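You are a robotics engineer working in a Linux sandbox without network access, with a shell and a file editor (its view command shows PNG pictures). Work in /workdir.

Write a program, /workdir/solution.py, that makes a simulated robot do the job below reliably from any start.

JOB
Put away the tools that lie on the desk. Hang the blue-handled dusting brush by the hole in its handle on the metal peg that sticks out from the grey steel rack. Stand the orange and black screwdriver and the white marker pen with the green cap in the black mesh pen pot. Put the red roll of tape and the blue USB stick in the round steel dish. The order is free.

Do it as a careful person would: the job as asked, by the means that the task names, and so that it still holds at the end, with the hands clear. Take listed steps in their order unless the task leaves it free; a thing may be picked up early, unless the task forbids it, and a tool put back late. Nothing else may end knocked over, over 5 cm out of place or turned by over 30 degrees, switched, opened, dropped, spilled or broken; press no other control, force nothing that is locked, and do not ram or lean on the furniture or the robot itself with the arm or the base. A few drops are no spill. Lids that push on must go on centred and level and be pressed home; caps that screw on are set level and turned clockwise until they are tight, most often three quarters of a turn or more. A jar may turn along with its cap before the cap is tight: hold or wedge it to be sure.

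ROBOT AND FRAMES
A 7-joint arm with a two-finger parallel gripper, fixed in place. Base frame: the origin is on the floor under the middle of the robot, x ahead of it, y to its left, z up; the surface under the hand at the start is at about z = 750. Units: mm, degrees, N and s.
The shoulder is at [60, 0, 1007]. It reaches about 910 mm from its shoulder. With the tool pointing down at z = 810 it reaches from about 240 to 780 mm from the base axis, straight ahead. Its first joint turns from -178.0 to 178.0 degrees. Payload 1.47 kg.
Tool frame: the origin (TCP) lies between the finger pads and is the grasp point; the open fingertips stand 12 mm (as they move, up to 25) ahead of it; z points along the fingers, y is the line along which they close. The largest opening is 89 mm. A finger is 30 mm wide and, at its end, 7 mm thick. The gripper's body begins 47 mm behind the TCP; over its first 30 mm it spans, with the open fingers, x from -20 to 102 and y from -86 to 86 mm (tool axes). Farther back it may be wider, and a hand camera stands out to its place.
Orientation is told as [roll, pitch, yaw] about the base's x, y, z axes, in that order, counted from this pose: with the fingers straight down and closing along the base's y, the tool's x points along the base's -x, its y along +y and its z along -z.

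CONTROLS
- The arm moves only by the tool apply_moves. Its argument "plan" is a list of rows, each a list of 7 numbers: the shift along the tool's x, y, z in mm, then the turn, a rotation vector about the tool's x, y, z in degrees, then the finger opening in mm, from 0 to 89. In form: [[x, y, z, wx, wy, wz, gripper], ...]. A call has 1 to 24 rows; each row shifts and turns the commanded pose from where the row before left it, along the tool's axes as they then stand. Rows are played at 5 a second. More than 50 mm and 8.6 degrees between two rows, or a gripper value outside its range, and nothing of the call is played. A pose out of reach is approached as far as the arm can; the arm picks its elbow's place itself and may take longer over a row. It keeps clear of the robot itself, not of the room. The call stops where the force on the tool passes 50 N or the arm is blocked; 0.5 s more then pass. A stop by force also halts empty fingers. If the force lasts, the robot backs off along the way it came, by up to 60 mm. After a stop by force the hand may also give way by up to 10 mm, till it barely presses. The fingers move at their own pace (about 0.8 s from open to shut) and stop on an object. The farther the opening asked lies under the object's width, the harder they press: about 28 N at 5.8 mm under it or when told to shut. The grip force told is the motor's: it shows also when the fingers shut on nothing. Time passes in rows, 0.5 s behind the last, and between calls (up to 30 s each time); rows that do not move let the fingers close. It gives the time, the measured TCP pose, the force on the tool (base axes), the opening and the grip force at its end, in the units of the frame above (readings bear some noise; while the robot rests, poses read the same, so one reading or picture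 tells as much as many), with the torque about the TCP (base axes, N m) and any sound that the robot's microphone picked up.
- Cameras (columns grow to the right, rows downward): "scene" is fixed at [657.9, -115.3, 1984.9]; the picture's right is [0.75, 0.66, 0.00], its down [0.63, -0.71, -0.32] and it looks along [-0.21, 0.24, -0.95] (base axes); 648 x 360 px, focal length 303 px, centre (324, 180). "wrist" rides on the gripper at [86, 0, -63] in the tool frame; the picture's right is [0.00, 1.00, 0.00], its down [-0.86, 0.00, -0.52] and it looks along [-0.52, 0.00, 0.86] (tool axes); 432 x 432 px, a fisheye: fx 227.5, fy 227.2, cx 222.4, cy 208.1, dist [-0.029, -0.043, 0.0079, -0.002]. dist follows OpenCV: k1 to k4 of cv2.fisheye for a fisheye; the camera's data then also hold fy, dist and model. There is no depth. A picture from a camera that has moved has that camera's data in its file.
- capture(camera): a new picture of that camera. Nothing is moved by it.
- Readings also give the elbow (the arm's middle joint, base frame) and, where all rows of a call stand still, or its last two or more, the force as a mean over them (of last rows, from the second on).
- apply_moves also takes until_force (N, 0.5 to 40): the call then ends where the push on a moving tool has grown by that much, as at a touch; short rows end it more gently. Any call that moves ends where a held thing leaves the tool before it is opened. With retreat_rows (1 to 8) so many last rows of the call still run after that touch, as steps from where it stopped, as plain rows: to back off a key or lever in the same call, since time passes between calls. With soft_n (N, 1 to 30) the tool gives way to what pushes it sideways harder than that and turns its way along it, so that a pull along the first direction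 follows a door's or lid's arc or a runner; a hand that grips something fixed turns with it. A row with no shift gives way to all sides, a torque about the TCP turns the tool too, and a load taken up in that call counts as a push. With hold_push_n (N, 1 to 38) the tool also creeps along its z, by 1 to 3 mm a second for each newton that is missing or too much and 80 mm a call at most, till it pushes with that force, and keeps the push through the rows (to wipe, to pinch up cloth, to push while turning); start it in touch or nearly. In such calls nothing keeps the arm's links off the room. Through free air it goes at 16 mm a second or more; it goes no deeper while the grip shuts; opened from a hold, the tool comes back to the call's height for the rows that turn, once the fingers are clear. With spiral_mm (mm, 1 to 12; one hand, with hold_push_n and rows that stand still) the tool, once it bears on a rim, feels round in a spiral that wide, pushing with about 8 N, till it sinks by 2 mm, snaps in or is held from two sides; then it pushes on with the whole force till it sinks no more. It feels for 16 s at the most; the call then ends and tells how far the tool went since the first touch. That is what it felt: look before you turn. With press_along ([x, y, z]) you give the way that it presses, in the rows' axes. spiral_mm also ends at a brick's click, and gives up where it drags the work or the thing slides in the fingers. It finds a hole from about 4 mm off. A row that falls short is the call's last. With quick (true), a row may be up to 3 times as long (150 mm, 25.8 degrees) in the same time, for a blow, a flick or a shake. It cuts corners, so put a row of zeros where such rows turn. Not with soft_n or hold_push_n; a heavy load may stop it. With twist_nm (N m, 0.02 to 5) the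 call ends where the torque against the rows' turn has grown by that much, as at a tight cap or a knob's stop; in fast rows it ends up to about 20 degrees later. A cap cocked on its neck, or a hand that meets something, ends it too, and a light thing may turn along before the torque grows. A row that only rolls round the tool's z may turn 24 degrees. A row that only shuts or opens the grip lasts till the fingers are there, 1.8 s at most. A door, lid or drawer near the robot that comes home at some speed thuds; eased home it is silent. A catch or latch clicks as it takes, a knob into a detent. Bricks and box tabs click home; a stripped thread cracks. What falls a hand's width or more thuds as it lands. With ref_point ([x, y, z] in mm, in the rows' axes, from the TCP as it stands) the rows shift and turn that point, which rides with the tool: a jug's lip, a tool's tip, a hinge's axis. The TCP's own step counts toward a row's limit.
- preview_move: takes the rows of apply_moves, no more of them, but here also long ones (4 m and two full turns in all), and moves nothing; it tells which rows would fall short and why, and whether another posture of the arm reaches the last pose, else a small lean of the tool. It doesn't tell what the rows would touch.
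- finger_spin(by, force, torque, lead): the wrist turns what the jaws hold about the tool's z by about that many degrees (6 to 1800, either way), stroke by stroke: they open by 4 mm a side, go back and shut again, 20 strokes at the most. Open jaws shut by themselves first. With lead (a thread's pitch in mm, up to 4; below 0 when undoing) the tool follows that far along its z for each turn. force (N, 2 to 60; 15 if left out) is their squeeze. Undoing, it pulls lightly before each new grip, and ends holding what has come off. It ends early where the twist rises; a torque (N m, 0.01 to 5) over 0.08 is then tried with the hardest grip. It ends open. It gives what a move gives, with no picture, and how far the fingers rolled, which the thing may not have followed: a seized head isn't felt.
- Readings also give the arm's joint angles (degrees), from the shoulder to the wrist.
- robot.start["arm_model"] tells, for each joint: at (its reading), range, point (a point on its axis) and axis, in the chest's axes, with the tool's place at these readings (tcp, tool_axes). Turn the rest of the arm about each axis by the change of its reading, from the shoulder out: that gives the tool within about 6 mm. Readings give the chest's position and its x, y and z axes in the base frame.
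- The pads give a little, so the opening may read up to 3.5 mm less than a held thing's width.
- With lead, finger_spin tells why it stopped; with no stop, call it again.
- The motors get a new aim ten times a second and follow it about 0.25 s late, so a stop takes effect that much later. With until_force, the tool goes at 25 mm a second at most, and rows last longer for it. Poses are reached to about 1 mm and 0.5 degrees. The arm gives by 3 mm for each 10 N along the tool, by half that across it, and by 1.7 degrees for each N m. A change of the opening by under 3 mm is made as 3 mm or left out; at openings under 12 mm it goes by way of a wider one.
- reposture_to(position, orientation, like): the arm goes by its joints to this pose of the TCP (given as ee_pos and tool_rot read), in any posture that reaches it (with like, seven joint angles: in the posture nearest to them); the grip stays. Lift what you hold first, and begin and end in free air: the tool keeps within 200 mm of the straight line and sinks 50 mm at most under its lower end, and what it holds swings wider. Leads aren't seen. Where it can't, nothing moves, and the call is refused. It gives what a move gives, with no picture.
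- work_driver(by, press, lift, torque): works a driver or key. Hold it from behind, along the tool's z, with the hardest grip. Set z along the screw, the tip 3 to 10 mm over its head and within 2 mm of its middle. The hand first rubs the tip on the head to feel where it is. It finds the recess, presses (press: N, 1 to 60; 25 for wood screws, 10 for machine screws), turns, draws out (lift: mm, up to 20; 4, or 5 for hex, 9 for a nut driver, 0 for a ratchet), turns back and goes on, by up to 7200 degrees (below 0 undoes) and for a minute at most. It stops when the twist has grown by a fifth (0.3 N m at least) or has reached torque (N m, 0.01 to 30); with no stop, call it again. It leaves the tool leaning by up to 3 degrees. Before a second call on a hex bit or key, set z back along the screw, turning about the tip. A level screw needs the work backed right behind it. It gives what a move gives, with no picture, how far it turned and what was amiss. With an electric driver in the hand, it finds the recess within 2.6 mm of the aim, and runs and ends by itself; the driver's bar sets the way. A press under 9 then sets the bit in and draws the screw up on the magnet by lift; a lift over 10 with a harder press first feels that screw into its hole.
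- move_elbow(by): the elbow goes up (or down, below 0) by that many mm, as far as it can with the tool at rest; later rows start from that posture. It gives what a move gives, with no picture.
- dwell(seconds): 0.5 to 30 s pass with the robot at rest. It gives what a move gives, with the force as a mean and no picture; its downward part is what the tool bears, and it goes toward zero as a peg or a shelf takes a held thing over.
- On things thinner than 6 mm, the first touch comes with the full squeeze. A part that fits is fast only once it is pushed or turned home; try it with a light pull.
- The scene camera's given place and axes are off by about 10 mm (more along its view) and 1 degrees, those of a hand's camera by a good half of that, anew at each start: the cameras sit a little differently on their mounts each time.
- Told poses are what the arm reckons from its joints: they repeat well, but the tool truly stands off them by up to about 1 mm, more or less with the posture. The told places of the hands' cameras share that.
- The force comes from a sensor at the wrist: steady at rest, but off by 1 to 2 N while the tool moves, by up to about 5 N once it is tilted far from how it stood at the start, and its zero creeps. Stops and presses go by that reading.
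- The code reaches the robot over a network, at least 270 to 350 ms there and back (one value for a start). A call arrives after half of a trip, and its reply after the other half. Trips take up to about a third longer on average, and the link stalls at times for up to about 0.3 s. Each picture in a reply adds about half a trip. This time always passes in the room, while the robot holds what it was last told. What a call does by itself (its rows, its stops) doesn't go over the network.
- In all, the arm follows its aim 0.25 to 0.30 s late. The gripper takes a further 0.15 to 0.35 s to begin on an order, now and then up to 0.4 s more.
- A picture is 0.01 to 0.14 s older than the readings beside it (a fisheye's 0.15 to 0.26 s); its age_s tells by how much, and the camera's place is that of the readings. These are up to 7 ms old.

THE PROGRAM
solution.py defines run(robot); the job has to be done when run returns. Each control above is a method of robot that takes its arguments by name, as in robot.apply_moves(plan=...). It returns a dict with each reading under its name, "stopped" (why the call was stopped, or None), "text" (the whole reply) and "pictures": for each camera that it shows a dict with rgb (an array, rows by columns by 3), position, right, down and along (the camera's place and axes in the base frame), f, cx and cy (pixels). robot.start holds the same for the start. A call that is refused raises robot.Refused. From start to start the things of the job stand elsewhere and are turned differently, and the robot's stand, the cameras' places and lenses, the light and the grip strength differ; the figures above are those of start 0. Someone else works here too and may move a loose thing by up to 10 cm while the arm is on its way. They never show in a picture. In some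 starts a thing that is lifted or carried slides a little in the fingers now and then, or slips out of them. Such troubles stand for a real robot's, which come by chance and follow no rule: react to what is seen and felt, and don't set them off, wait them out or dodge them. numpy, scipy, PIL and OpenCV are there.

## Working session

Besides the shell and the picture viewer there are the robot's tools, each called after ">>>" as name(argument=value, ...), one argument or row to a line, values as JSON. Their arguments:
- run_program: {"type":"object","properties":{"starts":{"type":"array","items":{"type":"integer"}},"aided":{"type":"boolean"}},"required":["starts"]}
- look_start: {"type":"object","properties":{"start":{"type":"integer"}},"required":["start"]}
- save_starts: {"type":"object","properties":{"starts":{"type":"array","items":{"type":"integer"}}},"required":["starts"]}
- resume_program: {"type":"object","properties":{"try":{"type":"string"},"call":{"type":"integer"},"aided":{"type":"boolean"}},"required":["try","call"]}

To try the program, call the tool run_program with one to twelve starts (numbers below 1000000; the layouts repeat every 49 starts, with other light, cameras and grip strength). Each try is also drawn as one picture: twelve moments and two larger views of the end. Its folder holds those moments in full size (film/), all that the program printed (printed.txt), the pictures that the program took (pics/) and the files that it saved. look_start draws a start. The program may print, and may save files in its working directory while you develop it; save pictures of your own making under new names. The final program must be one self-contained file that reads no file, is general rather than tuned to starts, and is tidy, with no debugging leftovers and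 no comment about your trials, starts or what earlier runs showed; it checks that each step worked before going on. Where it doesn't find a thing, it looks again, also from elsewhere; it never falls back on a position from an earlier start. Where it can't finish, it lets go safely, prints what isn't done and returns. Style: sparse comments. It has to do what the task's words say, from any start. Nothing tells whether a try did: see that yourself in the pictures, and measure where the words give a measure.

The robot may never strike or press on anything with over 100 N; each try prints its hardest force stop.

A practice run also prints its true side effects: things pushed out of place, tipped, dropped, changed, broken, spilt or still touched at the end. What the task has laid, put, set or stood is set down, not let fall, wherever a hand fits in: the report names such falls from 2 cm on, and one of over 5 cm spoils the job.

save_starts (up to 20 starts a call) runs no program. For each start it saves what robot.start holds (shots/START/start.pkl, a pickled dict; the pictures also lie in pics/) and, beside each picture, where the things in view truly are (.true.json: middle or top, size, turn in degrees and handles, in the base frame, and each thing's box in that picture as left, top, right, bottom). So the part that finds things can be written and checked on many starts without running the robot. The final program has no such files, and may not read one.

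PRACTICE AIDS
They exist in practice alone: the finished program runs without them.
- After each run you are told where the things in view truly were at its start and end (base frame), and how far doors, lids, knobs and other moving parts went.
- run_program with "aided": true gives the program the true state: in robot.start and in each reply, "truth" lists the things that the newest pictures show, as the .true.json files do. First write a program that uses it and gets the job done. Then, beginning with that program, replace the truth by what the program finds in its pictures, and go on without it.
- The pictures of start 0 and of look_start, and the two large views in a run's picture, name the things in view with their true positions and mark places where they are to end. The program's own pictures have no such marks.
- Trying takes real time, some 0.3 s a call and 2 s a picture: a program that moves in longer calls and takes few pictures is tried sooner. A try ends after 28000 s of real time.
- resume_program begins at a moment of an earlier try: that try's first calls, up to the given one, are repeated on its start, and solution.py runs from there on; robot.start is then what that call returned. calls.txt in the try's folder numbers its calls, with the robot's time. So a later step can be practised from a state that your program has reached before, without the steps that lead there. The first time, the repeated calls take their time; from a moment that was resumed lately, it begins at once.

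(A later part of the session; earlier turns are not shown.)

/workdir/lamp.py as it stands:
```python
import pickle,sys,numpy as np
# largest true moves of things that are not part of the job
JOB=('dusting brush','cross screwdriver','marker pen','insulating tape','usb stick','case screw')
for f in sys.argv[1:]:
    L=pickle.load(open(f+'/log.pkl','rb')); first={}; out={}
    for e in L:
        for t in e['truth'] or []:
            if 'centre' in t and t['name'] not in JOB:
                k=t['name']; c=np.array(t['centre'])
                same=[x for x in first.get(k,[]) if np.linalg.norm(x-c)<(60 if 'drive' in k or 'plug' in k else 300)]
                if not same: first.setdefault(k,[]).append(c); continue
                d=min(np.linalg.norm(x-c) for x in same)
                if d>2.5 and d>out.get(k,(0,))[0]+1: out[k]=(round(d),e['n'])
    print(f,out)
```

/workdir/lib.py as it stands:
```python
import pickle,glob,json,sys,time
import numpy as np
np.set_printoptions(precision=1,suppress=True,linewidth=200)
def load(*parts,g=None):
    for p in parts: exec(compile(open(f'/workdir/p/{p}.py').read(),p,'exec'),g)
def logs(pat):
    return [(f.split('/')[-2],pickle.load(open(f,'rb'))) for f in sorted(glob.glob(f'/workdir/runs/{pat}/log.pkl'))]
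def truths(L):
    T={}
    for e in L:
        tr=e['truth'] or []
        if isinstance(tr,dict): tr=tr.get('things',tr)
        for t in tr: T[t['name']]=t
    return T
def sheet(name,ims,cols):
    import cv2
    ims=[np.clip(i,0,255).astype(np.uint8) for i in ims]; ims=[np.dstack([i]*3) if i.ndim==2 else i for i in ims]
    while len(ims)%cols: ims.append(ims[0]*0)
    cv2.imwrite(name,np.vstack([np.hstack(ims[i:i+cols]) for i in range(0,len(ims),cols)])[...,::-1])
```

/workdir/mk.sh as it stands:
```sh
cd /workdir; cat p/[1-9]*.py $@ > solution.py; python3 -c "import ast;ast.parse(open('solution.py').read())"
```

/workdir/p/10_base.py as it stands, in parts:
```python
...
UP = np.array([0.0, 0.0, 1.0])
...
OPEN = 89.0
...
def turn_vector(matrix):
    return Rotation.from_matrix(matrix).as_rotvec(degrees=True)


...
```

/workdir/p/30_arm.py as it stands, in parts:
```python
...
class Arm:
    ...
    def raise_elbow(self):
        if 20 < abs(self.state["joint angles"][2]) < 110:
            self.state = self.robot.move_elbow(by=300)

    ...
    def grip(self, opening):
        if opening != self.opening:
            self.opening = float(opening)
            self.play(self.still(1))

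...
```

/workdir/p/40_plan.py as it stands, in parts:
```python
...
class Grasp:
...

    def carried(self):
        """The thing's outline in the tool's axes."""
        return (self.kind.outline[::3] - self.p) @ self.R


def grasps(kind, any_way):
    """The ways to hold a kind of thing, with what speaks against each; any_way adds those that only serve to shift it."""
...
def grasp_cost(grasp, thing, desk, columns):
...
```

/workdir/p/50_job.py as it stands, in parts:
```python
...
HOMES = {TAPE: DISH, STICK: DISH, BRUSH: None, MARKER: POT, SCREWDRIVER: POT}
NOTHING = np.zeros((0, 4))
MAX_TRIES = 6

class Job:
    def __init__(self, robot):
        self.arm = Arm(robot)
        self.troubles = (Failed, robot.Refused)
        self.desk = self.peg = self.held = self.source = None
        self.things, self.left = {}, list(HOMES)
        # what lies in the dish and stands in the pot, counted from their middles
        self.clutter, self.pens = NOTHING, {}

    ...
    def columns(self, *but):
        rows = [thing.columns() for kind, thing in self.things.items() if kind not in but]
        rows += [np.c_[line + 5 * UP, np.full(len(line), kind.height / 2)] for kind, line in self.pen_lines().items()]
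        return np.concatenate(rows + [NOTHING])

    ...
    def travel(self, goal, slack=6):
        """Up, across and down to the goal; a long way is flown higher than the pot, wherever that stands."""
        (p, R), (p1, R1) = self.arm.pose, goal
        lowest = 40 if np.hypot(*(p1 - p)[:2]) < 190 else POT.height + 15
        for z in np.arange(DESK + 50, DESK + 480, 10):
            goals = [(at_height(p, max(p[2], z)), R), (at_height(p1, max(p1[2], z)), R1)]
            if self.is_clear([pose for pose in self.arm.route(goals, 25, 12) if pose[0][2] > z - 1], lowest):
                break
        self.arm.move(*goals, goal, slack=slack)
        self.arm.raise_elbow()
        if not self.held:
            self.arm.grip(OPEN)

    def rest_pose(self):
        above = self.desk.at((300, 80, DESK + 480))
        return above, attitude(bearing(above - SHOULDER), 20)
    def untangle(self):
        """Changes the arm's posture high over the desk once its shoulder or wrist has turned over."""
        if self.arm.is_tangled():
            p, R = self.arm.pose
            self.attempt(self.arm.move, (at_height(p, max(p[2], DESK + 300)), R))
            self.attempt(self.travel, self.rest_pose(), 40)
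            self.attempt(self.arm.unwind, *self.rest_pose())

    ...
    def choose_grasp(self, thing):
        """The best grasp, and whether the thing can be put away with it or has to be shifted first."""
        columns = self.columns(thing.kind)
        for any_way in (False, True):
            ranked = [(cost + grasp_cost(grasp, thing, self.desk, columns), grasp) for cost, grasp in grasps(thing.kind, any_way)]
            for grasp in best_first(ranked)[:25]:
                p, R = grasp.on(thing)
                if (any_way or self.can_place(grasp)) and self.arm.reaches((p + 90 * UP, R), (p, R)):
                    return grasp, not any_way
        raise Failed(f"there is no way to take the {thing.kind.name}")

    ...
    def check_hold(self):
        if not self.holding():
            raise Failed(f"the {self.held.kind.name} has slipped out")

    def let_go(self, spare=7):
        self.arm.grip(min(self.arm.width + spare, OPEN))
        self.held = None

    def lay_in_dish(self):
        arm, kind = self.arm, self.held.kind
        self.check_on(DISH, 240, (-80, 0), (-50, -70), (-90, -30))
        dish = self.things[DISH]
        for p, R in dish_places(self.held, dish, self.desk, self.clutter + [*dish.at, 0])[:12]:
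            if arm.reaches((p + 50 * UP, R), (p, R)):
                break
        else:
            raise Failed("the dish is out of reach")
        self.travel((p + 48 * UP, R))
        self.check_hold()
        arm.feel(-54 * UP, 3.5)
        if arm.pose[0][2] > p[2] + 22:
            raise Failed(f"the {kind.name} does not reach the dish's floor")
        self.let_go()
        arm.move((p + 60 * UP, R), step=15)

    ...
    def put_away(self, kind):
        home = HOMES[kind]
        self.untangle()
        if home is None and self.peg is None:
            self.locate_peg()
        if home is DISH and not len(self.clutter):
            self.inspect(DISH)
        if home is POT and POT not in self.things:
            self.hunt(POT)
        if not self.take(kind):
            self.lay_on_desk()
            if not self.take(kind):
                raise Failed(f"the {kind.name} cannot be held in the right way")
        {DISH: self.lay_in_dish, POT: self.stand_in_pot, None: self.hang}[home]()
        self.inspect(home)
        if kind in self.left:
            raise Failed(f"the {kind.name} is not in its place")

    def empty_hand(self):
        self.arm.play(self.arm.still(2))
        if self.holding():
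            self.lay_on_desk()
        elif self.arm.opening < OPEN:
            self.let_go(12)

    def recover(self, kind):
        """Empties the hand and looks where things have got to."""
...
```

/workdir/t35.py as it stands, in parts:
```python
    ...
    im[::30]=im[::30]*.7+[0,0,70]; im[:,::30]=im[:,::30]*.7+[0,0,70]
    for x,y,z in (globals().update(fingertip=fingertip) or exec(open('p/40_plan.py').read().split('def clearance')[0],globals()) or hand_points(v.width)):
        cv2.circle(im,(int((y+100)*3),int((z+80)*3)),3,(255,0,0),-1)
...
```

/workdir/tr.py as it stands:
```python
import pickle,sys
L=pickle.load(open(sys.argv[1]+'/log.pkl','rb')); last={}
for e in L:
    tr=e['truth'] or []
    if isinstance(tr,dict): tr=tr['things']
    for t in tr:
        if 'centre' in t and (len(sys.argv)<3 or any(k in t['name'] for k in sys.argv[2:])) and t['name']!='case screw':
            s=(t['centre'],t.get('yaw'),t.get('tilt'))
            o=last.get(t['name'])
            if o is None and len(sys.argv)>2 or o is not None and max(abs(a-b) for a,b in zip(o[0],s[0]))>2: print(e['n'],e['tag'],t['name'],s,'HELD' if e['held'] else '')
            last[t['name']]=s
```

View /workdir/v/a.png

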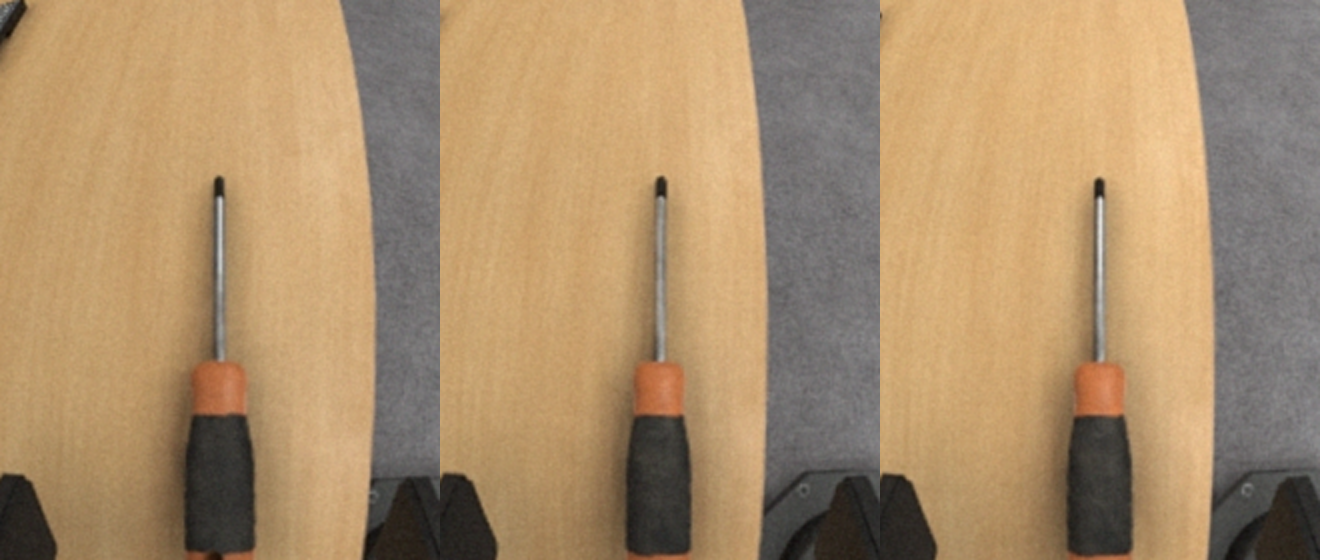

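```bash
cd /workdir && python3 - <<'E'
def sub(f,a,b):
    s=open(f).read(); assert s.count(a)==1,(f,a,s.count(a)); open(f,'w').write(s.replace(a,b))
J='p/50_job.py'
sub(J,'''        self.arm.raise_elbow()
        if not self.held:
            self.arm.grip(OPEN)
''','''        self.arm.raise_elbow()
        if self.held:
            self.check_hold()
        else:
            self.arm.grip(OPEN)
''')
sub(J,'''        self.travel((p + 48 * UP, R))
        self.check_hold()
''','''        self.travel((p + 48 * UP, R))
''')
sub(J,'''        self.things, self.left = {}, list(HOMES)
''','''        self.things, self.left, self.slips = {}, list(HOMES), []
''')
sub(J,'''        columns = self.columns(thing.kind)
        for any_way in (False, True):
            ranked = [(cost + grasp_cost(grasp, thing, self.desk, columns), grasp) for cost, grasp in grasps(thing.kind, any_way)]
''','''        columns = self.columns(thing.kind)
        for any_way in (False, True):
            ranked = [(cost + grasp_cost(grasp, thing, self.desk, columns) + sum(map(grasp.likeness, self.slips)), grasp)
                      for cost, grasp in grasps(thing.kind, any_way)]
''')
sub(J,'''        elif self.arm.opening < OPEN:
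            self.let_go(12)
''','''        elif self.arm.opening < OPEN:
            self.slips += [self.held] if self.held else []
            self.let_go(12)
''')
sub(J,'''        home = HOMES[kind]
        self.untangle()
''','''        home = HOMES[kind]
        if self.held:
            self.empty_hand()
        self.untangle()
''')
sub(J,'MAX_TRIES = 6','MAX_TRIES = 8')
sub('p/40_plan.py','''    def carried(self):
''','''    def likeness(self, other):
        apart = np.linalg.norm(turn_vector(self.R.T @ other.R))
        return max(1.5 - apart / 20, 0) * (self.kind is other.kind)

    def carried(self):
''')
E
./mk.sh p/dev.py
```

```text
(no output)
```

>>> run_program(
  starts=[27,34,35,36,37,38,39],
  aided=true,
)

```text
start 27: the program ran to its end; ended at 463 s after 242 calls; force stops 0; side effects: none; picture: runs/035_start27/film.png
truly, at the start (base frame, mm): dusting brush middle [370.0, 251.0, 758.0], turned -49.0 degrees; rack peg top [368.0, 481.0, 1124.0], turned -45.0 degrees; cross screwdriver middle [756.0, -132.0, 765.0], turned -105.0 degrees; pen pot middle [632.0, -51.0, 799.0], turned 142.0 degrees; marker pen middle [573.0, 37.0, 759.0], turned 48.0 degrees; insulating tape middle [682.0, 53.0, 759.0], turned -144.0 degrees; steel parts dish middle [569.0, 407.0, 771.0], turned -45.0 degrees; usb stick middle [527.0, 174.0, 754.0], turned -65.0 degrees
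truly, at the end (base frame, mm): dusting brush middle [351.0, 464.0, 1020.0], turned -139.0 degrees; rack peg top [368.0, 481.0, 1124.0], turned -45.0 degrees; cross screwdriver middle [625.0, -66.0, 845.0], turned 93.0 degrees; pen pot middle [632.0, -51.0, 799.0], turned 142.0 degrees; marker pen middle [637.0, -42.0, 817.0], turned -122.0 degrees; insulating tape middle [558.0, 380.0, 773.0], turned -137.0 degrees; steel parts dish middle [569.0, 407.0, 771.0], turned -45.0 degrees; usb stick middle [568.0, 443.0, 768.0], turned 15.0 degrees; paper ball middle [584.0, 531.0, 768.0]; patch lead middle [702.0, 291.0, 753.0]; left patch plug middle [748.0, 338.0, 757.0], turned -45.0 degrees; microfibre cloth middle [803.0, 440.0, 751.0], its own corners [[695.0, 436.0, 751.0], [804.0, 336.0, 751.0], [906.0, 442.0, 751.0], [798.0, 542.0, 751.0]], 100% lying open; desk lamp middle [718.0, 577.0, 978.0], turned -25.0 degrees; right patch plug middle [819.0, 268.0, 757.0], turned -45.0 degrees; desk lamp switch middle [791.0, 623.0, 772.0], slid to -0.0 (shut 0.0, open 2.0); hard drive middle [832.0, 147.0, 760.0], turned -43.0 degrees
truly, parts that move: desk lamp switch slides from 0 (shut) to 2 (open) mm: -0 at the start, -0 to -0 on the way, -0 at the end; cable tester power switch slides from 0 (shut) to 12 (open) mm: 0 at the start, 0 to 0 on the way, 0 at the end; cable test button slides from 0 (shut) to 2 (open) mm: -0 at the start, -0 to -0 on the way, -0 at the end; dock clone button slides from 0 (shut) to 2 (open) mm: -0 at the start, -0 to -0 on the way, -0 at the end; label print button slides from 0 (shut) to 2 (open) mm: -0 at the start, -0 to -0 on the way, -0 at the end; dock test button slides from 0 (shut) to 2 (open) mm: -0 at the start, -0 to -0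 on the way, -0 at the end

start 34: the program ran to its end; ended at 519 s after 258 calls; force stops 0; side effects: none; picture: runs/035_start34/film.png
truly, at the start (base frame, mm): dusting brush middle [387.0, 232.0, 758.0], turned -34.0 degrees; rack peg top [367.0, 552.0, 1124.0], turned -45.0 degrees; cross screwdriver middle [656.0, -46.0, 765.0], turned -45.0 degrees; pen pot middle [573.0, 222.0, 799.0], turned -161.0 degrees; marker pen middle [742.0, 42.0, 759.0], turned -33.0 degrees; insulating tape middle [823.0, -51.0, 759.0], turned -27.0 degrees; steel parts dish middle [569.0, 478.0, 771.0], turned -45.0 degrees; usb stick middle [482.0, 364.0, 754.0], turned 115.0 degrees; flat screwdriver middle [346.0, 743.0, 1295.0], turned -45.0 degrees
truly, at the end (base frame, mm): dusting brush middle [338.0, 522.0, 1021.0], turned -135.0 degrees; rack peg top [367.0, 552.0, 1124.0], turned -45.0 degrees; cross screwdriver middle [573.0, 206.0, 845.0], turned 110.0 degrees; pen pot middle [573.0, 222.0, 799.0], turned -161.0 degrees; marker pen middle [574.0, 231.0, 817.0], turned -91.0 degrees; insulating tape middle [551.0, 457.0, 773.0], turned 6.0 degrees; steel parts dish middle [569.0, 478.0, 771.0], turned -45.0 degrees; usb stick middle [568.0, 514.0, 768.0], turned 0.0 degrees; paper ball middle [584.0, 602.0, 768.0]; patch lead middle [702.0, 362.0, 753.0]; left patch plug middle [748.0, 409.0, 757.0], turned -45.0 degrees; microfibre cloth middle [803.0, 510.0, 751.0], its own corners [[695.0, 506.0, 751.0], [804.0, 407.0, 751.0], [906.0, 513.0, 751.0], [798.0, 612.0, 751.0]], 100% lying open; desk lamp middle [718.0, 648.0, 978.0], turned -25.0 degrees; right patch plug middle [819.0, 338.0, 757.0], turned -45.0 degrees; desk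 lamp switch middle [791.0, 693.0, 772.0], slid to -0.0 (shut 0.0, open 2.0); hard drive middle [832.0, 217.0, 760.0], turned -43.0 degrees
truly, parts that move: desk lamp switch slides from 0 (shut) to 2 (open) mm: -0 at the start, -0 to -0 on the way, -0 at the end; dock clone button slides from 0 (shut) to 2 (open) mm: -0 at the start, -0 to -0 on the way, -0 at the end; dock test button slides from 0 (shut) to 2 (open) mm: -0 at the start, -0 to -0 on the way, -0 at the end; label print button slides from 0 (shut) to 2 (open) mm: -0 at the start, -0 to -0 on the way, -0 at the end; dock erase button slides from 0 (shut) to 2 (open) mm: -0 at the start, -0 to -0 on the way, -0 at the end; cable tester power switch slides from 0 (shut) to 12 (open) mm: 0 at the start, 0 to 0 on the way, 0 at the end; cable test button slides from 0 (shut) to 2 (open) mm: -0 at the start, -0 to -0 on the way, -0 at the end
Trouble: the tape is not between the fingers

start 35: the program ran to its end; ended at 525 s after 277 calls; force stops 0; side effects: none; picture: runs/035_start35/film.png
truly, at the start (base frame, mm): dusting brush middle [428.0, 139.0, 758.0], turned -49.0 degrees; rack peg top [368.0, 481.0, 1124.0], turned -45.0 degrees; cross screwdriver middle [661.0, -56.0, 765.0], turned 119.0 degrees; pen pot middle [630.0, 195.0, 799.0], turned -119.0 degrees; marker pen middle [774.0, -67.0, 759.0], turned -43.0 degrees; insulating tape middle [746.0, 60.0, 759.0], turned -139.0 degrees; steel parts dish middle [569.0, 407.0, 771.0], turned -45.0 degrees; usb stick middle [472.0, 309.0, 754.0], turned 159.0 degrees; flat screwdriver middle [346.0, 672.0, 1295.0], turned -45.0 degrees
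truly, at the end (base frame, mm): dusting brush middle [339.0, 453.0, 1021.0], turned -138.0 degrees; rack peg top [368.0, 481.0, 1124.0], turned -45.0 degrees; cross screwdriver middle [614.0, 202.0, 846.0], turned -61.0 degrees; pen pot middle [630.0, 195.0, 799.0], turned -119.0 degrees; marker pen middle [637.0, 188.0, 817.0], turned 136.0 degrees; insulating tape middle [559.0, 384.0, 773.0], turned -76.0 degrees; steel parts dish middle [569.0, 407.0, 771.0], turned -45.0 degrees; usb stick middle [562.0, 444.0, 768.0], turned -180.0 degrees; case screw middle [565.0, 386.0, 768.0], turned 55.0 degrees; paper ball middle [584.0, 531.0, 768.0]; patch lead middle [702.0, 291.0, 753.0]; left patch plug middle [748.0, 338.0, 757.0], turned -45.0 degrees; microfibre cloth middle [803.0, 440.0, 751.0], its own corners [[695.0, 436.0, 751.0], [804.0, 336.0, 751.0], [906.0, 442.0, 751.0], [798.0, 542.0, 751.0]], 100% lying open; desk lamp middle [718.0, 577.0, 978.0], turned -25.0 degrees; right patch plug middle [819.0, 268.0, 757.0], turned -45.0 degrees; desk lamp switch middle [791.0, 623.0, 772.0], slid to -0.0 (shut 0.0, open 2.0)
truly, parts that move: desk lamp switch slides from 0 (shut) to 2 (open) mm: -0 at the start, -0 to -0 on the way, -0 at the end; cable test button slides from 0 (shut) to 2 (open) mm: -0 at the start, -0 to -0 on the way, -0 at the end; cable tester power switch slides from 0 (shut) to 12 (open) mm: 0 at the start, 0 to 0 on the way, 0 at the end; label print button slides from 0 (shut) to 2 (open) mm: -0 at the start, -0 to -0 on the way, -0 at the end; dock clone button slides from 0 (shut) to 2 (open) mm: -0 at the start, -0 to -0 on the way, -0 at the end
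Trouble: stopped in row 5: the held thing left the tool; the commanded pose is now the measured one

start 36: the program ran to its end; ended at 524 s after 274 calls; force stops 0; side effects: none; picture: runs/035_start36/film.png
truly, at the start (base frame, mm): dusting brush middle [247.0, 302.0, 758.0], turned 140.0 degrees; rack peg top [226.0, 622.0, 1124.0], turned -45.0 degrees; cross screwdriver middle [527.0, 56.0, 765.0], turned -58.0 degrees; pen pot middle [520.0, 308.0, 799.0], turned -18.0 degrees; marker pen middle [701.0, 48.0, 759.0], turned -88.0 degrees; insulating tape middle [563.0, 185.0, 759.0], turned -146.0 degrees; steel parts dish middle [428.0, 548.0, 771.0], turned -45.0 degrees; usb stick middle [384.0, 417.0, 754.0], turned -91.0 degrees
truly, at the end (base frame, mm): dusting brush middle [197.0, 595.0, 1021.0], turned -142.0 degrees; rack peg top [226.0, 622.0, 1124.0], turned -45.0 degrees; cross screwdriver middle [503.0, 312.0, 846.0], turned -48.0 degrees; pen pot middle [520.0, 308.0, 799.0], turned -18.0 degrees; marker pen middle [529.0, 302.0, 818.0], turned 149.0 degrees; insulating tape middle [440.0, 572.0, 780.0], turned -133.0 degrees; steel parts dish middle [428.0, 548.0, 771.0], turned -45.0 degrees; usb stick middle [389.0, 538.0, 768.0], turned -75.0 degrees; paper ball middle [442.0, 672.0, 768.0]; patch lead middle [561.0, 433.0, 753.0]; left patch plug middle [607.0, 480.0, 757.0], turned -45.0 degrees; microfibre cloth middle [661.0, 581.0, 751.0], its own corners [[554.0, 577.0, 751.0], [663.0, 477.0, 751.0], [765.0, 583.0, 751.0], [656.0, 683.0, 751.0]], 100% lying open; desk lamp middle [576.0, 719.0, 978.0], turned -25.0 degrees; right patch plug middle [677.0, 409.0, 757.0], turned -45.0 degrees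; desk lamp switch middle [649.0, 764.0, 772.0], slid to -0.0 (shut 0.0, open 2.0); hard drive middle [691.0, 288.0, 760.0], turned -43.0 degrees
truly, parts that move: desk lamp switch slides from 0 (shut) to 2 (open) mm: -0 at the start, -0 to -0 on the way, -0 at the end; cable tester power switch slides from 0 (shut) to 12 (open) mm: 0 at the start, 0 to 0 on the way, 0 at the end; cable test button slides from 0 (shut) to 2 (open) mm: -0 at the start, -0 to -0 on the way, -0 at the end; label print button slides from 0 (shut) to 2 (open) mm: -0 at the start, -0 to -0 on the way, -0 at the end; dock clone button slides from 0 (shut) to 2 (open) mm: -0 at the start, -0 to -0 on the way, -0 at the end; dock test button slides from 0 (shut) to 2 (open) mm: -0 at the start, -0 to -0 on the way, -0 at the end; dock erase button slides from 0 (shut) to 2 (open) mm: -0 at the start, -0 to -0 on the way, -0 at the end
Trouble: stopped in row 4: the held thing left the tool; the commanded pose is now the measured one

start 37: the program ran to its end; ended at 542 s after 282 calls; force stops 0; side effects: none; picture: runs/035_start37/film.png
truly, at the start (base frame, mm): dusting brush middle [421.0, 213.0, 758.0], turned 136.0 degrees; rack peg top [403.0, 446.0, 1124.0], turned -45.0 degrees; cross screwdriver middle [594.0, 12.0, 765.0], turned 137.0 degrees; pen pot middle [661.0, 110.0, 799.0], turned 148.0 degrees; marker pen middle [802.0, -114.0, 759.0], turned 77.0 degrees; insulating tape middle [730.0, 36.0, 759.0], turned -42.0 degrees; steel parts dish middle [604.0, 371.0, 771.0], turned -45.0 degrees; usb stick middle [522.0, 264.0, 754.0], turned 18.0 degrees
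truly, at the end (base frame, mm): dusting brush middle [370.0, 412.0, 1022.0], turned -134.0 degrees; rack peg top [403.0, 446.0, 1124.0], turned -45.0 degrees; cross screwdriver middle [649.0, 121.0, 845.0], turned -73.0 degrees; pen pot middle [661.0, 110.0, 799.0], turned 148.0 degrees; marker pen middle [672.0, 93.0, 821.0], turned 116.0 degrees; insulating tape middle [602.0, 347.0, 773.0], turned 108.0 degrees; steel parts dish middle [604.0, 372.0, 771.0], turned -45.0 degrees; usb stick middle [584.0, 406.0, 768.0], turned 30.0 degrees; paper ball middle [619.0, 496.0, 768.0]; patch lead middle [738.0, 256.0, 753.0]; left patch plug middle [783.0, 303.0, 757.0], turned -45.0 degrees; microfibre cloth middle [838.0, 404.0, 751.0], its own corners [[731.0, 400.0, 751.0], [839.0, 301.0, 751.0], [942.0, 407.0, 751.0], [833.0, 506.0, 751.0]], 100% lying open; desk lamp middle [753.0, 542.0, 978.0], turned -25.0 degrees; right patch plug middle [854.0, 232.0, 757.0], turned -45.0 degrees; desk lamp switch middle [826.0, 587.0, 772.0], slid to -0.0 (shut 0.0, open 2.0); hard drive middle [868.0, 111.0, 760.0], turned -43.0 degrees
truly, parts that move: desk lamp switch slides from 0 (shut) to 2 (open) mm: -0 at the start, -0 to -0 on the way, -0 at the end; cable tester power switch slides from 0 (shut) to 12 (open) mm: 0 at the start, 0 to 0 on the way, 0 at the end; cable test button slides from 0 (shut) to 2 (open) mm: -0 at the start, -0 to -0 on the way, -0 at the end; dock clone button slides from 0 (shut) to 2 (open) mm: -0 at the start, -0 to -0 on the way, -0 at the end; dock test button slides from 0 (shut) to 2 (open) mm: -0 at the start, -0 to -0 on the way, -0 at the end; label print button slides from 0 (shut) to 2 (open) mm: -0 at the start, -0 to -0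 on the way, -0 at the end
Trouble: stopped in row 7: the held thing left the tool; the commanded pose is now the measured one

start 38: the program ran to its end; ended at 627 s after 321 calls; force stops 0; side effects: none; picture: runs/035_start38/film.png
truly, at the start (base frame, mm): dusting brush middle [390.0, 228.0, 758.0], turned 130.0 degrees; rack peg top [368.0, 481.0, 1124.0], turned -45.0 degrees; cross screwdriver middle [630.0, -23.0, 765.0], turned 30.0 degrees; pen pot middle [601.0, 106.0, 799.0], turned -15.0 degrees; marker pen middle [764.0, -11.0, 759.0], turned 56.0 degrees; insulating tape middle [778.0, -117.0, 759.0], turned 82.0 degrees; steel parts dish middle [569.0, 407.0, 771.0], turned -45.0 degrees; usb stick middle [536.0, 191.0, 754.0], turned 139.0 degrees
truly, at the end (base frame, mm): dusting brush middle [335.0, 449.0, 1022.0], turned -136.0 degrees; rack peg top [368.0, 481.0, 1124.0], turned -45.0 degrees; cross screwdriver middle [591.0, 133.0, 844.0], turned -104.0 degrees; pen pot middle [594.0, 117.0, 799.0], turned -22.0 degrees; marker pen middle [608.0, 122.0, 818.0], turned -113.0 degrees; insulating tape middle [551.0, 386.0, 773.0], turned 123.0 degrees; steel parts dish middle [569.0, 407.0, 771.0], turned -45.0 degrees; usb stick middle [575.0, 441.0, 768.0], turned -180.0 degrees; case screw middle [562.0, 428.0, 768.0], turned -25.0 degrees; case screw middle [596.0, 408.0, 768.0], turned 170.0 degrees; paper ball middle [584.0, 531.0, 768.0]; patch lead middle [703.0, 291.0, 753.0]; left patch plug middle [748.0, 338.0, 757.0], turned -45.0 degrees; microfibre cloth middle [803.0, 439.0, 751.0], its own corners [[696.0, 435.0, 751.0], [804.0, 336.0, 751.0], [906.0, 442.0, 751.0], [798.0, 541.0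, 751.0]], 100% lying open; desk lamp middle [718.0, 577.0, 978.0], turned -25.0 degrees; right patch plug middle [819.0, 267.0, 757.0], turned -45.0 degrees
truly, parts that move: desk lamp switch slides from 0 (shut) to 2 (open) mm: -0 at the start, -0 to -0 on the way, -0 at the end; cable test button slides from 0 (shut) to 2 (open) mm: -0 at the start, -0 to -0 on the way, -0 at the end; cable tester power switch slides from 0 (shut) to 12 (open) mm: 0 at the start, 0 to 0 on the way, 0 at the end; label print button slides from 0 (shut) to 2 (open) mm: -0 at the start, -0 to -0 on the way, -0 at the end; dock clone button slides from 0 (shut) to 2 (open) mm: -0 at the start, -0 to -0 on the way, -0 at the end
Trouble: stopped in row 10: the held thing left the tool; the commanded pose is now the measured one
Trouble: stopped in row 12: the held thing left the tool; the commanded pose is now the measured one

start 39: the program ran to its end; ended at 514 s after 273 calls; force stops 0; side effects: none; picture: runs/035_start39/film.png
truly, at the start (base frame, mm): dusting brush middle [388.0, 176.0, 758.0], turned -32.0 degrees; rack peg top [368.0, 481.0, 1124.0], turned -45.0 degrees; cross screwdriver middle [601.0, -29.0, 765.0], turned -20.0 degrees; pen pot middle [534.0, 208.0, 799.0], turned -152.0 degrees; marker pen middle [770.0, -128.0, 759.0], turned -10.0 degrees; insulating tape middle [625.0, 149.0, 759.0], turned -143.0 degrees; steel parts dish middle [569.0, 407.0, 771.0], turned -45.0 degrees; usb stick middle [445.0, 272.0, 754.0], turned 43.0 degrees
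truly, at the end (base frame, mm): dusting brush middle [335.0, 450.0, 1022.0], turned -138.0 degrees; rack peg top [368.0, 481.0, 1124.0], turned -45.0 degrees; cross screwdriver middle [533.0, 189.0, 845.0], turned 123.0 degrees; pen pot middle [534.0, 206.0, 799.0], turned -154.0 degrees; marker pen middle [534.0, 212.0, 815.0], turned -93.0 degrees; insulating tape middle [551.0, 387.0, 773.0], turned 172.0 degrees; steel parts dish middle [569.0, 407.0, 771.0], turned -45.0 degrees; usb stick middle [577.0, 442.0, 768.0], turned 0.0 degrees; paper ball middle [584.0, 531.0, 768.0]; patch lead middle [702.0, 291.0, 753.0]; left patch plug middle [748.0, 338.0, 757.0], turned -45.0 degrees; microfibre cloth middle [803.0, 440.0, 751.0], its own corners [[695.0, 436.0, 751.0], [804.0, 336.0, 751.0], [906.0, 442.0, 751.0], [798.0, 542.0, 751.0]], 100% lying open; desk lamp middle [718.0, 577.0, 978.0], turned -25.0 degrees; right patch plug middle [819.0, 268.0, 757.0], turned -45.0 degrees; desk lamp switch middle [791.0, 623.0, 772.0], slid to -0.0 (shut 0.0, open 2.0); hard drive middle [832.0, 147.0, 760.0], turned -43.0 degrees
truly, parts that move: desk lamp switch slides from 0 (shut) to 2 (open) mm: -0 at the start, -0 to -0 on the way, -0 at the end; cable tester power switch slides from 0 (shut) to 12 (open) mm: 0 at the start, 0 to 0 on the way, 0 at the end; cable test button slides from 0 (shut) to 2 (open) mm: -0 at the start, -0 to -0 on the way, -0 at the end; label print button slides from 0 (shut) to 2 (open) mm: -0 at the start, -0 to -0 on the way, -0 at the end
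Trouble: something is under the fingers at the tape
Trouble: something is under the fingers at the brush
```

```bash
cd /workdir; for d in runs/035_start*; do echo == $d; grep "!!\|unwound\|hangs False\|SHIFT" $d/notes.txt | cut -c1-200; grep -c bend $d/notes.txt; done; python3 lamp.py runs/035_start*; echo; sed -n '1,/grasp brush/p' runs/035_start36/notes.txt | cut -c1-170; python3 tr.py runs/035_start36 "insulating tape" "usb stick"; echo; sed -n '/grasp marker/,$p' runs/035_start38/notes.txt | cut -c1-170| grep -v "follow pen.*moved [012]$\|follow dish"; python3 tr.py runs/035_start38 "pen pot" "marker pen" "cross screwdriver"
```

```text
== runs/035_start27
25
== runs/035_start34
[25] !! FAILED in take the tape is not between the fingers [821.  -48.8 778.7] [ 14.  60. -23.  71.   8.  28.  30.]
22
== runs/035_start35
[161] !! FAILED in check_on stopped in row 5: the held thing left the tool; the commanded pose is now the measured one [688.1  39.  920.9] [  9.  19.  -2. 109. -36.  31.  62.]
26
== runs/035_start36
[158] !! FAILED in check_on stopped in row 4: the held thing left the tool; the commanded pose is now the measured one [657.   44.8 914.8] [ 124.  -53. -110.   92.  -17.   61.  -76.]
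[164] unwound [ 35. -29.   1. 107.   0.  82.  -0.]
21
== runs/035_start37
[202] !! FAILED in check_on stopped in row 7: the held thing left the tool; the commanded pose is now the measured one [ 625.1    5.5 1009.7] [  6.  32. -19.  66.  24.  98.  22.]
20
== runs/035_start38
[166] !! FAILED in aim_at_pot stopped in row 10: the held thing left the tool; the commanded pose is now the measured one [556.5 157.7 998.8] [ 23.  -6.  -9. 126.  21.  38.  32.]
[206] !! FAILED in aim_at_pot stopped in row 12: the held thing left the tool; the commanded pose is now the measured one [569.4 150.3 999.3] [  7.  -3.   4. 122.  27.  43.  43.]
23
== runs/035_start39
[24] !! FAILED in take something is under the fingers at the tape [621.2 152.8 779.2] [ 30.  33. -14. 107.  -5.  35.  68.]
[99] !! FAILED in take something is under the fingers at the brush [357.  197.9 784. ] [   3.    0.   30.  153.   -0.   27. -114.]
19
runs/035_start27 {}
runs/035_start34 {}
runs/035_start35 {}
runs/035_start36 {}
runs/035_start37 {}
runs/035_start38 {'pen pot': (13, 293)}
runs/035_start39 {}

[11] mount [-1.5  6.3 -1.4 -0.2  0.1 -0.2] tape 0.81 [-3.7  2. ] 0; USB stick 0.63 [-4.3  0.5] -1; brush 0.67 [-4.3  0.1] -0; marker 0.79 [-0.3  4. ] -1; screwdriver 0.59
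[14]   follow dish 0.44 [-5.8 -1. ] 0 moved 3
[14] inspect dish left ['tape', 'USB stick', 'brush', 'marker', 'screwdriver'] specks [[14.0, -31.0]] 
[15] grasp tape 0 lean [ 8. -8.] yaw 45 open 82 bite 7.5 stretch 412 twist 24
[18]   follow tape 0.65 [-3.   0.3] 0 moved 2
[22]   feel False z 776.3 F [0.1 0.1 0.3]
[24] took tape w 60.9
[27]    in hand [ 0.9 -0.1  5.4] tilt 20 vs 20 w 60.9
[27]   follow dish 0.51 [-3.2 -1.1] 0 moved 3
[31]   feel True z 804.5 F [0.  0.  0.6]
[32] let go at [ 98.9 373.2 804.5] wrist [ 114.  320. 1064.] lean 12 J [56. 44.  0. 84.  1. 40. -4.]
[37]   follow dish 0.42 [-0.5  1.9] 0 moved 4
[37] inspect dish left ['USB stick', 'brush', 'marker', 'screwdriver'] specks [[-13.0, -27.0], [-8.0, 31.0], [8.0, -25.0], [13.0, 6.0], [31.0, 14.0]] 
[38] grasp USB stick -5 lean [ 0. 12.] yaw 180 open 38 bite 2.5 stretch 413 twist 36
[41]   follow USB stick 0.70 [-2.2 -2.4] -1 moved 4
[45]   feel False z 780.4 F [-0.1 -0.1  0.3]
[47] took USB stick w 18.0
[50]    in hand [2.7 0.7 1.3] tilt 20 vs 20 w 18.0
[50]   follow dish 0.57 [-3.5 -0.4] 0 moved 4
[54]   feel True z 798.1 F [-0.2 -0.2  0.6]
[55] let go at [ 87.1 316.7 798.1] wrist [ 135.  290. 1057.] lean 12 J [ 42.  38.  16.  96.  -1.  39. -49.]
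[60]   follow dish 0.45 [-0.6  1.6] 0 moved 3
[60] inspect dish left ['brush', 'marker', 'screwdriver'] specks [[-22.0, 25.0], [-13.0, -26.0], [-8.0, 30.0], [-2.0, 13.0], [7.0, -26.0], [17.0, 19.0]] 
[69] peg [-3.9 -3.4  1.8]
[70] grasp brush -40.5 lean [ 0. -0.] yaw 180 open 48 bite 6.5 stretch 274 twist -92
0 start insulating tape ([563.0, 185.0, 759.0], -146.0, 0) 
0 start usb stick ([384.0, 417.0, 754.0], -91.0, 0) 
27 check_on insulating tape ([360.0, 453.0, 872.0], -136.0, 20) HELD
37 check_on insulating tape ([440.0, 572.0, 780.0], -133.0, 12) 
50 check_on usb stick ([366.0, 456.0, 867.0], -124.0, 20) HELD
60 check_on usb stick ([389.0, 538.0, 768.0], -75.0, 0) 

[151] grasp marker -54 lean [  0. -36.] yaw 0 open 38 bite 7.0 stretch 539 twist 61
[155]   follow marker 0.81 [-1.6 -1.8] -0 moved 2
[159]   feel False z 781.2 F [-0.5 -0.6 -0.3]
[161] took marker w 16.8
[164]    in hand [1.7 1.3 1.5] tilt 8 vs 8 w 16.8
[166]    stopped: stopped in row 10: the held thing left the tool; the commanded pose is now the measured one
[166] !! FAILED in aim_at_pot stopped in row 10: the held thing left the tool; the commanded pose is now the measured one [556.5 157.7 998.8] [ 23.  -6.  -9. 126.  21.  3
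[168] let go at [286.4 158.5 998.9] wrist [ 288.   40. 1236.] lean 27 J [ 23.  -6.  -9. 126.  21.  38.  32.]
[190] inspect pen pot left ['marker', 'screwdriver'] specks  {}
[191] grasp marker -54 lean [  0. -36.] yaw 0 open 38 bite 7.0 stretch 336 twist -36
[195]   follow marker 0.82 [-2.4  1.3] -0 moved 4
[199]   feel False z 781.3 F [-0.7 -0.7 -0.5]
[201] took marker w 16.8
[204]    in hand [2.  0.3 2.1] tilt 20 vs 8 w 16.8
[206]    stopped: stopped in row 12: the held thing left the tool; the commanded pose is now the measured one
[206] !! FAILED in aim_at_pot stopped in row 12: the held thing left the tool; the commanded pose is now the measured one [569.4 150.3 999.3] [  7.  -3.   4. 122.  27.  4
[208] let go at [300.8 162.4 999.2] wrist [ 317.   42. 1235.] lean 27 J [  7.  -3.   4. 122.  27.  43.  43.]
[230] inspect pen pot left ['marker', 'screwdriver'] specks  {}
[231] grasp screwdriver -58 lean [  0. -36.] yaw 0 open 51 bite 13.5 stretch 344 twist 36
[235]   follow screwdriver 0.51 [-1.1 -1.9] -0 moved 3
[239]   feel False z 780.5 F [-0.6 -0.6 -0.5]
[241] took screwdriver w 33.3
[244]    in hand [ 2.4 -0.5  1.2] tilt 8 vs 8 w 33.3
[248]    in hand [ 2.8 -0.8  0.4] tilt 65 vs 64 w 32.7
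[248]   follow pen pot 0.51 [1.5 2.5] 0 moved 6
[250]   feel True z 912.4 F [-0.4 -0.5 -0.5]
[251] let go at [344.1 172.7 912.4] wrist [ 405.   64. 1146.] lean 28 J [ 11.  15.  -7. 112.  38.  50.  85.]
[256]   follow pen pot 0.52 [-1.3 -2.9] 0 moved 7
[265] inspect pen pot left ['marker'] specks  {'screwdriver': [12.0, 59.0, 184.0]}
[266] grasp marker -54 lean [ -0. -14.] yaw 180 open 38 bite 7.0 stretch 433 twist 132
[270]   follow marker 0.64 [ 3.6 -0.1] 0 moved 3
[274]   feel False z 780.6 F [-0.5 -0.6 -0.6]
[276] took marker w 16.8
[280]    in hand [ 2.6 -0.6  1. ] tilt 45 vs 43 w 16.8
[285]    in hand [ 2.7 -1.   0.3] tilt 82 vs 80 w 16.8
[285]   follow pen pot 0.48 [-0.1 -3.7] 0 moved None
[287]   feel True z 877.5 F [-0.7 -1.   0.1]
[288] let go at [361.3 141.7 877.4] wrist [480. -69. 985.] lean 66 J [  22.   31.  -38.  116.   88.   84. -140.]
[293]   follow pen pot 0.46 [-1.5 -2.2] 0 moved 16
[302] inspect pen pot left [] specks  {'marker': [19.0, 27.0, 124.0], 'screwdriver': [6.0, 59.0, 185.0]}
[314] inspect pen pot left [] specks  {'marker': [21.0, 27.0, 124.0], 'screwdriver': [6.0, 59.0, 185.0]}
[318]   hangs True
[318] inspect None left [] specks  
[321] inspect dish left [] specks [[-30.0, -5.0], [-14.0, -28.0], [-10.0, 32.0], [4.0, -22.0], [29.0, 2.0]] 
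cpu 50
0 start cross screwdriver ([630.0, -23.0, 765.0], 30.0, 0) 
0 start pen pot ([601.0, 106.0, 799.0], -15.0, 0) 
0 start marker pen ([764.0, -11.0, 759.0], 56.0, 0) 
164 check_on marker pen ([573.0, 202.0, 963.0], 22.0, 8) HELD
172 survey marker pen ([587.0, 191.0, 759.0], -12.0, 18) 
204 check_on marker pen ([575.0, 203.0, 962.0], 23.0, 20) HELD
212 survey marker pen ([617.0, 175.0, 759.0], -27.0, 0) 
244 check_on cross screwdriver ([575.0, 204.0, 970.0], 22.0, 8) HELD
248 aim_at_pot cross screwdriver ([609.0, 129.0, 967.0], -103.0, 65) HELD
256 check_on cross screwdriver ([605.0, 120.0, 844.0], -104.0, 56) 
280 check_on cross screwdriver ([594.0, 120.0, 844.0], -95.0, 61) HELD
280 check_on marker pen ([498.0, 172.0, 941.0], -158.0, 45) HELD
285 aim_at_pot marker pen ([601.0, 107.0, 947.0], -106.0, 82) HELD
293 check_on cross screwdriver ([591.0, 133.0, 844.0], -104.0, 57) 
293 check_on pen pot ([594.0, 117.0, 799.0], -22.0, 0) 
293 check_on marker pen ([608.0, 122.0, 818.0], -113.0, 65) 
```

```bash
cd /workdir && python3 tr.py runs/035_start39 "insulating tape" "dusting brush" | head -20; sed -n '/grasp tape/,/grasp USB/p;/grasp brush/,/took brush/p' runs/035_start39/notes.txt | cut -c1-170; echo; for f in runs/03[1-5]*/notes.txt; do grep -B1 "let go" $f | grep "feel" ; done | awk '{print $3}' | sort | uniq -c; python3 - <<'E'
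import pickle,cv2,numpy as np
ims=[]
for f,n in (('035_start36',14),('035_start36',60),('035_start39',18),('035_start39',94)):
    L=pickle.load(open('runs/'+f+'/log.pkl','rb'))
    e=min(L,key=lambda e:abs(e['n']-n)); print(e['n'])
    ims.append(e['pic']['rgb'][...,::-1])
ims=[cv2.resize(i[60:300,100:340],(432,432),interpolation=cv2.INTER_CUBIC) for i in ims[:2]]+ims[2:]
cv2.imwrite('v/a.png',np.vstack([np.hstack(ims[:2]),np.hstack(ims[2:])]))
E
```

```text
0 start dusting brush ([388.0, 176.0, 758.0], -32.0, 0) 
0 start insulating tape ([625.0, 149.0, 759.0], -143.0, 0) 
48 check_on insulating tape ([476.0, 332.0, 875.0], 165.0, 11) HELD
58 check_on insulating tape ([551.0, 387.0, 773.0], 172.0, 0) 
106 survey dusting brush ([446.0, 159.0, 758.0], -29.0, 0) 
129 sight_peg dusting brush ([249.0, 410.0, 1085.0], -136.0, 46) HELD
132 sight_peg dusting brush ([297.0, 362.0, 1084.0], -135.0, 46) HELD
136 line_up dusting brush ([280.0, 393.0, 1071.0], -134.0, 46) HELD
153 is_threaded dusting brush ([291.0, 404.0, 1056.0], -135.0, 46) HELD
185 inspect_peg dusting brush ([335.0, 450.0, 1022.0], -138.0, 80) 
[16] grasp tape 0 lean [-8. -8.] yaw -45 open 82 bite 7.5 stretch 481 twist -60
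[20]   follow tape 0.67 [-3.1  3.5] 0 moved 4
[24]   feel True z 779.2 F [-0.1  0.   0.6]
[24] !! FAILED in take something is under the fingers at the tape [621.2 152.8 779.2] [ 30.  33. -14. 107.  -5.  35.  68.]
[26] let go at [338.  192.7 779.4] wrist [ 283.  191. 1039.] lean 12 J [ 30.  33. -14. 107.  -5.  35.  68.]
[36] grasp tape 0 lean [20. -0.] yaw 90 open 82 bite 7.5 stretch 489 twist 75
[39]   follow tape 0.70 [-0.  -1.2] 0 moved 3
[43]   feel False z 776.5 F [ 0.   0.1 -0. ]
[45] took tape w 61.6
[48]    in hand [2.6 1.4 0.7] tilt 11 vs 11 w 61.6
[48]   follow dish 0.60 [-3.6 -0.3] 0 moved 1
[52]   feel True z 791.0 F [0.  0.1 0.5]
[53] let go at [122.3 308.5 791. ] wrist [ 122.  217. 1040.] lean 20 J [ 41.  32.  -2. 111.  11.  17. -16.]
[58]   follow dish 0.45 [-4.8 -1.8] 0 moved 2
[58] inspect dish left ['USB stick', 'brush', 'marker', 'screwdriver'] specks [[-21.0, 1.0], [-11.0, -25.0], [-5.0, 22.0], [26.0, -13.0], [29.0, 3.0]] 
[59] grasp USB stick -5 lean [  0. -12.] yaw 0 open 38 bite 2.5 stretch 335 twist 8
[91] grasp brush -40.5 lean [ 0. -0.] yaw 180 open 48 bite 6.5 stretch 274 twist 114
[95]   follow brush 0.63 [2.6 0.3] 0 moved 7
[99]   feel True z 784.0 F [ 0.2 -0.  -0.1]
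[99] !! FAILED in take something is under the fingers at the brush [357.  197.9 784. ] [   3.    0.   30.  153.   -0.   27. -114.]
[101] let go at [118.1  38.4 784. ] wrist [ 117.   39. 1049.] lean 0 J [   3.    0.   30.  152.   -1.   27. -114.]
[115] grasp brush -40.5 lean [ 0. -0.] yaw 180 open 48 bite 6.5 stretch 310 twist 124
[118]   follow brush 0.61 [ 2.9 -0.2] 1 moved 10
[122]   feel False z 777.1 F [0.1 0.1 0.1]
[124] took brush w 25.9

    111 True
14
60
20
95
```

View /workdir/v/a.png

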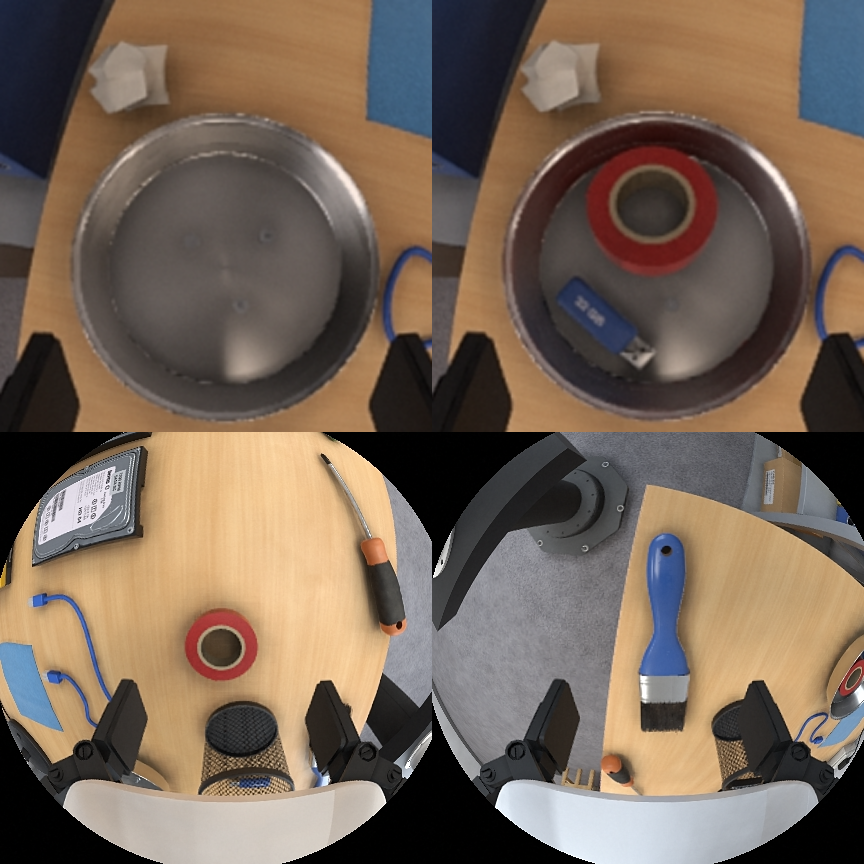

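```bash
cd /workdir && python3 - <<'E'
import pickle
L=pickle.load(open('runs/035_start39/log.pkl','rb'))
last=None
for e in L:
    for t in e['truth'] or []:
        if t['name']=='pen pot' and (t['centre'],t['yaw'])!=last: last=(t['centre'],t['yaw']); print(e['n'],e['tag'],last,t['size'])
E
sed -n 20,27p runs/035_start39/calls.txt; ls runs/035_start39/film; cat t27.py
```

```text
0 start ([534.0, 208.0, 799.0], -152.0) [80.0, 80.0, 98.0]
29 survey ([534.0, 208.0, 799.0], -153.0) [80.0, 80.0, 98.0]
246 check_on ([534.0, 206.0, 799.0], -154.0) [80.0, 80.0, 98.0]
20 45.2 s capture
21 48.5 s apply_moves
22 50.3 s apply_moves
23 54.4 s apply_moves
24 55.6 s apply_moves
25 56.8 s apply_moves
26 58.2 s apply_moves
27 61.6 s apply_moves
00_0s.png
01_35s.png
02_54s.png
03_88s.png
04_121s.png
05_155s.png
06_185s.png
07_236s.png
08_294s.png
09_366s.png
10_436s.png
11_514s.png
from lib import *
load('10_base','20_view','25_find','26_desk','27_peg','28_check','30_arm','40_plan','50_job',g=globals())
K={'dusting brush':BRUSH,'cross screwdriver':SCREWDRIVER,'marker pen':MARKER,'insulating tape':TAPE,'usb stick':STICK,'pen pot':POT,'steel parts dish':DISH}
class Rob: Refused=Failed
def setup(s):
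    r=Rob(); r.start=pickle.load(open(f'shots/{s}/start.pkl','rb')); T={}
    for f in glob.glob(f'shots/{s}/pics/*.true.json'):
        for t in json.load(open(f))['things']: T[t['name']]=t
    j=Job(r); j.arm.reaches=lambda *g:True
    pg=T['rack peg']; H=pg['yaw']+90; d=j.desk=Desk.__new__(Desk); d.heading=H; d.axes=np.array([level(H-90),level(H),UP]); d.corner=at_height(np.array(pg['top'])+79*level(pg['yaw'])-254*level(H),0)
    j.things={k:Thing(k,at_height(T[n]['centre'],750),T[n]['yaw']) for n,k in K.items()}
    return j
if __name__=='__main__':
  for s in map(int,sys.argv[1:]) if sys.argv[1:] else range(40):
    j=setup(s); d=j.desk; out='%2d'%s; t0=time.time(); dish=j.things[DISH]
    clutter=np.array([[-9,-27,22,4],[-6,22,22,4],[26,1,22,4]],float); clutter[:,:2]=clutter[:,:2]@turn([0,0,d.heading-45])[:2,:2].T
    for k in HOMES:
        th=j.things[k]
        try: g,fin=j.choose_grasp(th)
        except Failed as e: out+=' | !!!! '+k.name; continue
        p,R=g.on(th)
        out+=' | %s %d %s o%d'%(k.name[:2],g.along,np.round([np.degrees(np.arcsin(g.R[:,2]@(g.foot if k in(MARKER,SCREWDRIVER) else unit(g.R[:,0]*[1,1,0])))),np.degrees(np.arcsin(g.R[2,1]))]).astype(int),g.opening-g.width)+('' if fin else ' SHIFT')
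        del j.things[k]
        if HOMES[k] is DISH:
            pl=dish_places(g,dish,d,clutter+[*dish.at,0]); p,R=pl[0]; A=R@g.R.T; c=p-A@g.p
            pts=c+k.outline@A.T+14*UP*0
            out+=' @%s gap %d s%d'%(((c-dish.at)@d.axes.T)[:2].round().astype(int),clearance(pts,clutter+[*dish.at,0]).min(),stretch(p+50*UP,R))
            clutter=np.r_[clutter,np.c_[pts-dish.at+k.height*UP,np.full(len(pts),1)]]
        if k in(MARKER,SCREWDRIVER):
            pl=pot_places(g,j.things[POT],d,j.columns(POT),list(j.pen_lines().values()))
            if not pl: out+=' NOPOT'; continue
            p,R,down=pl[0]; out+=' T%d L%d'%(np.linalg.norm(split(R)[0]),np.degrees(np.arccos(-down[2]))+.5)
            ow=-unit(at_height(down,0)); j.pens[k]=-26*ow+7*UP+np.arange(0,135,6)[:,None]*unit(.55*ow+UP)
    print(out.replace(' | br -40 [0 0] o22','').replace(' o20',''),'%.0fs'%(time.time()-t0),flush=True)
```

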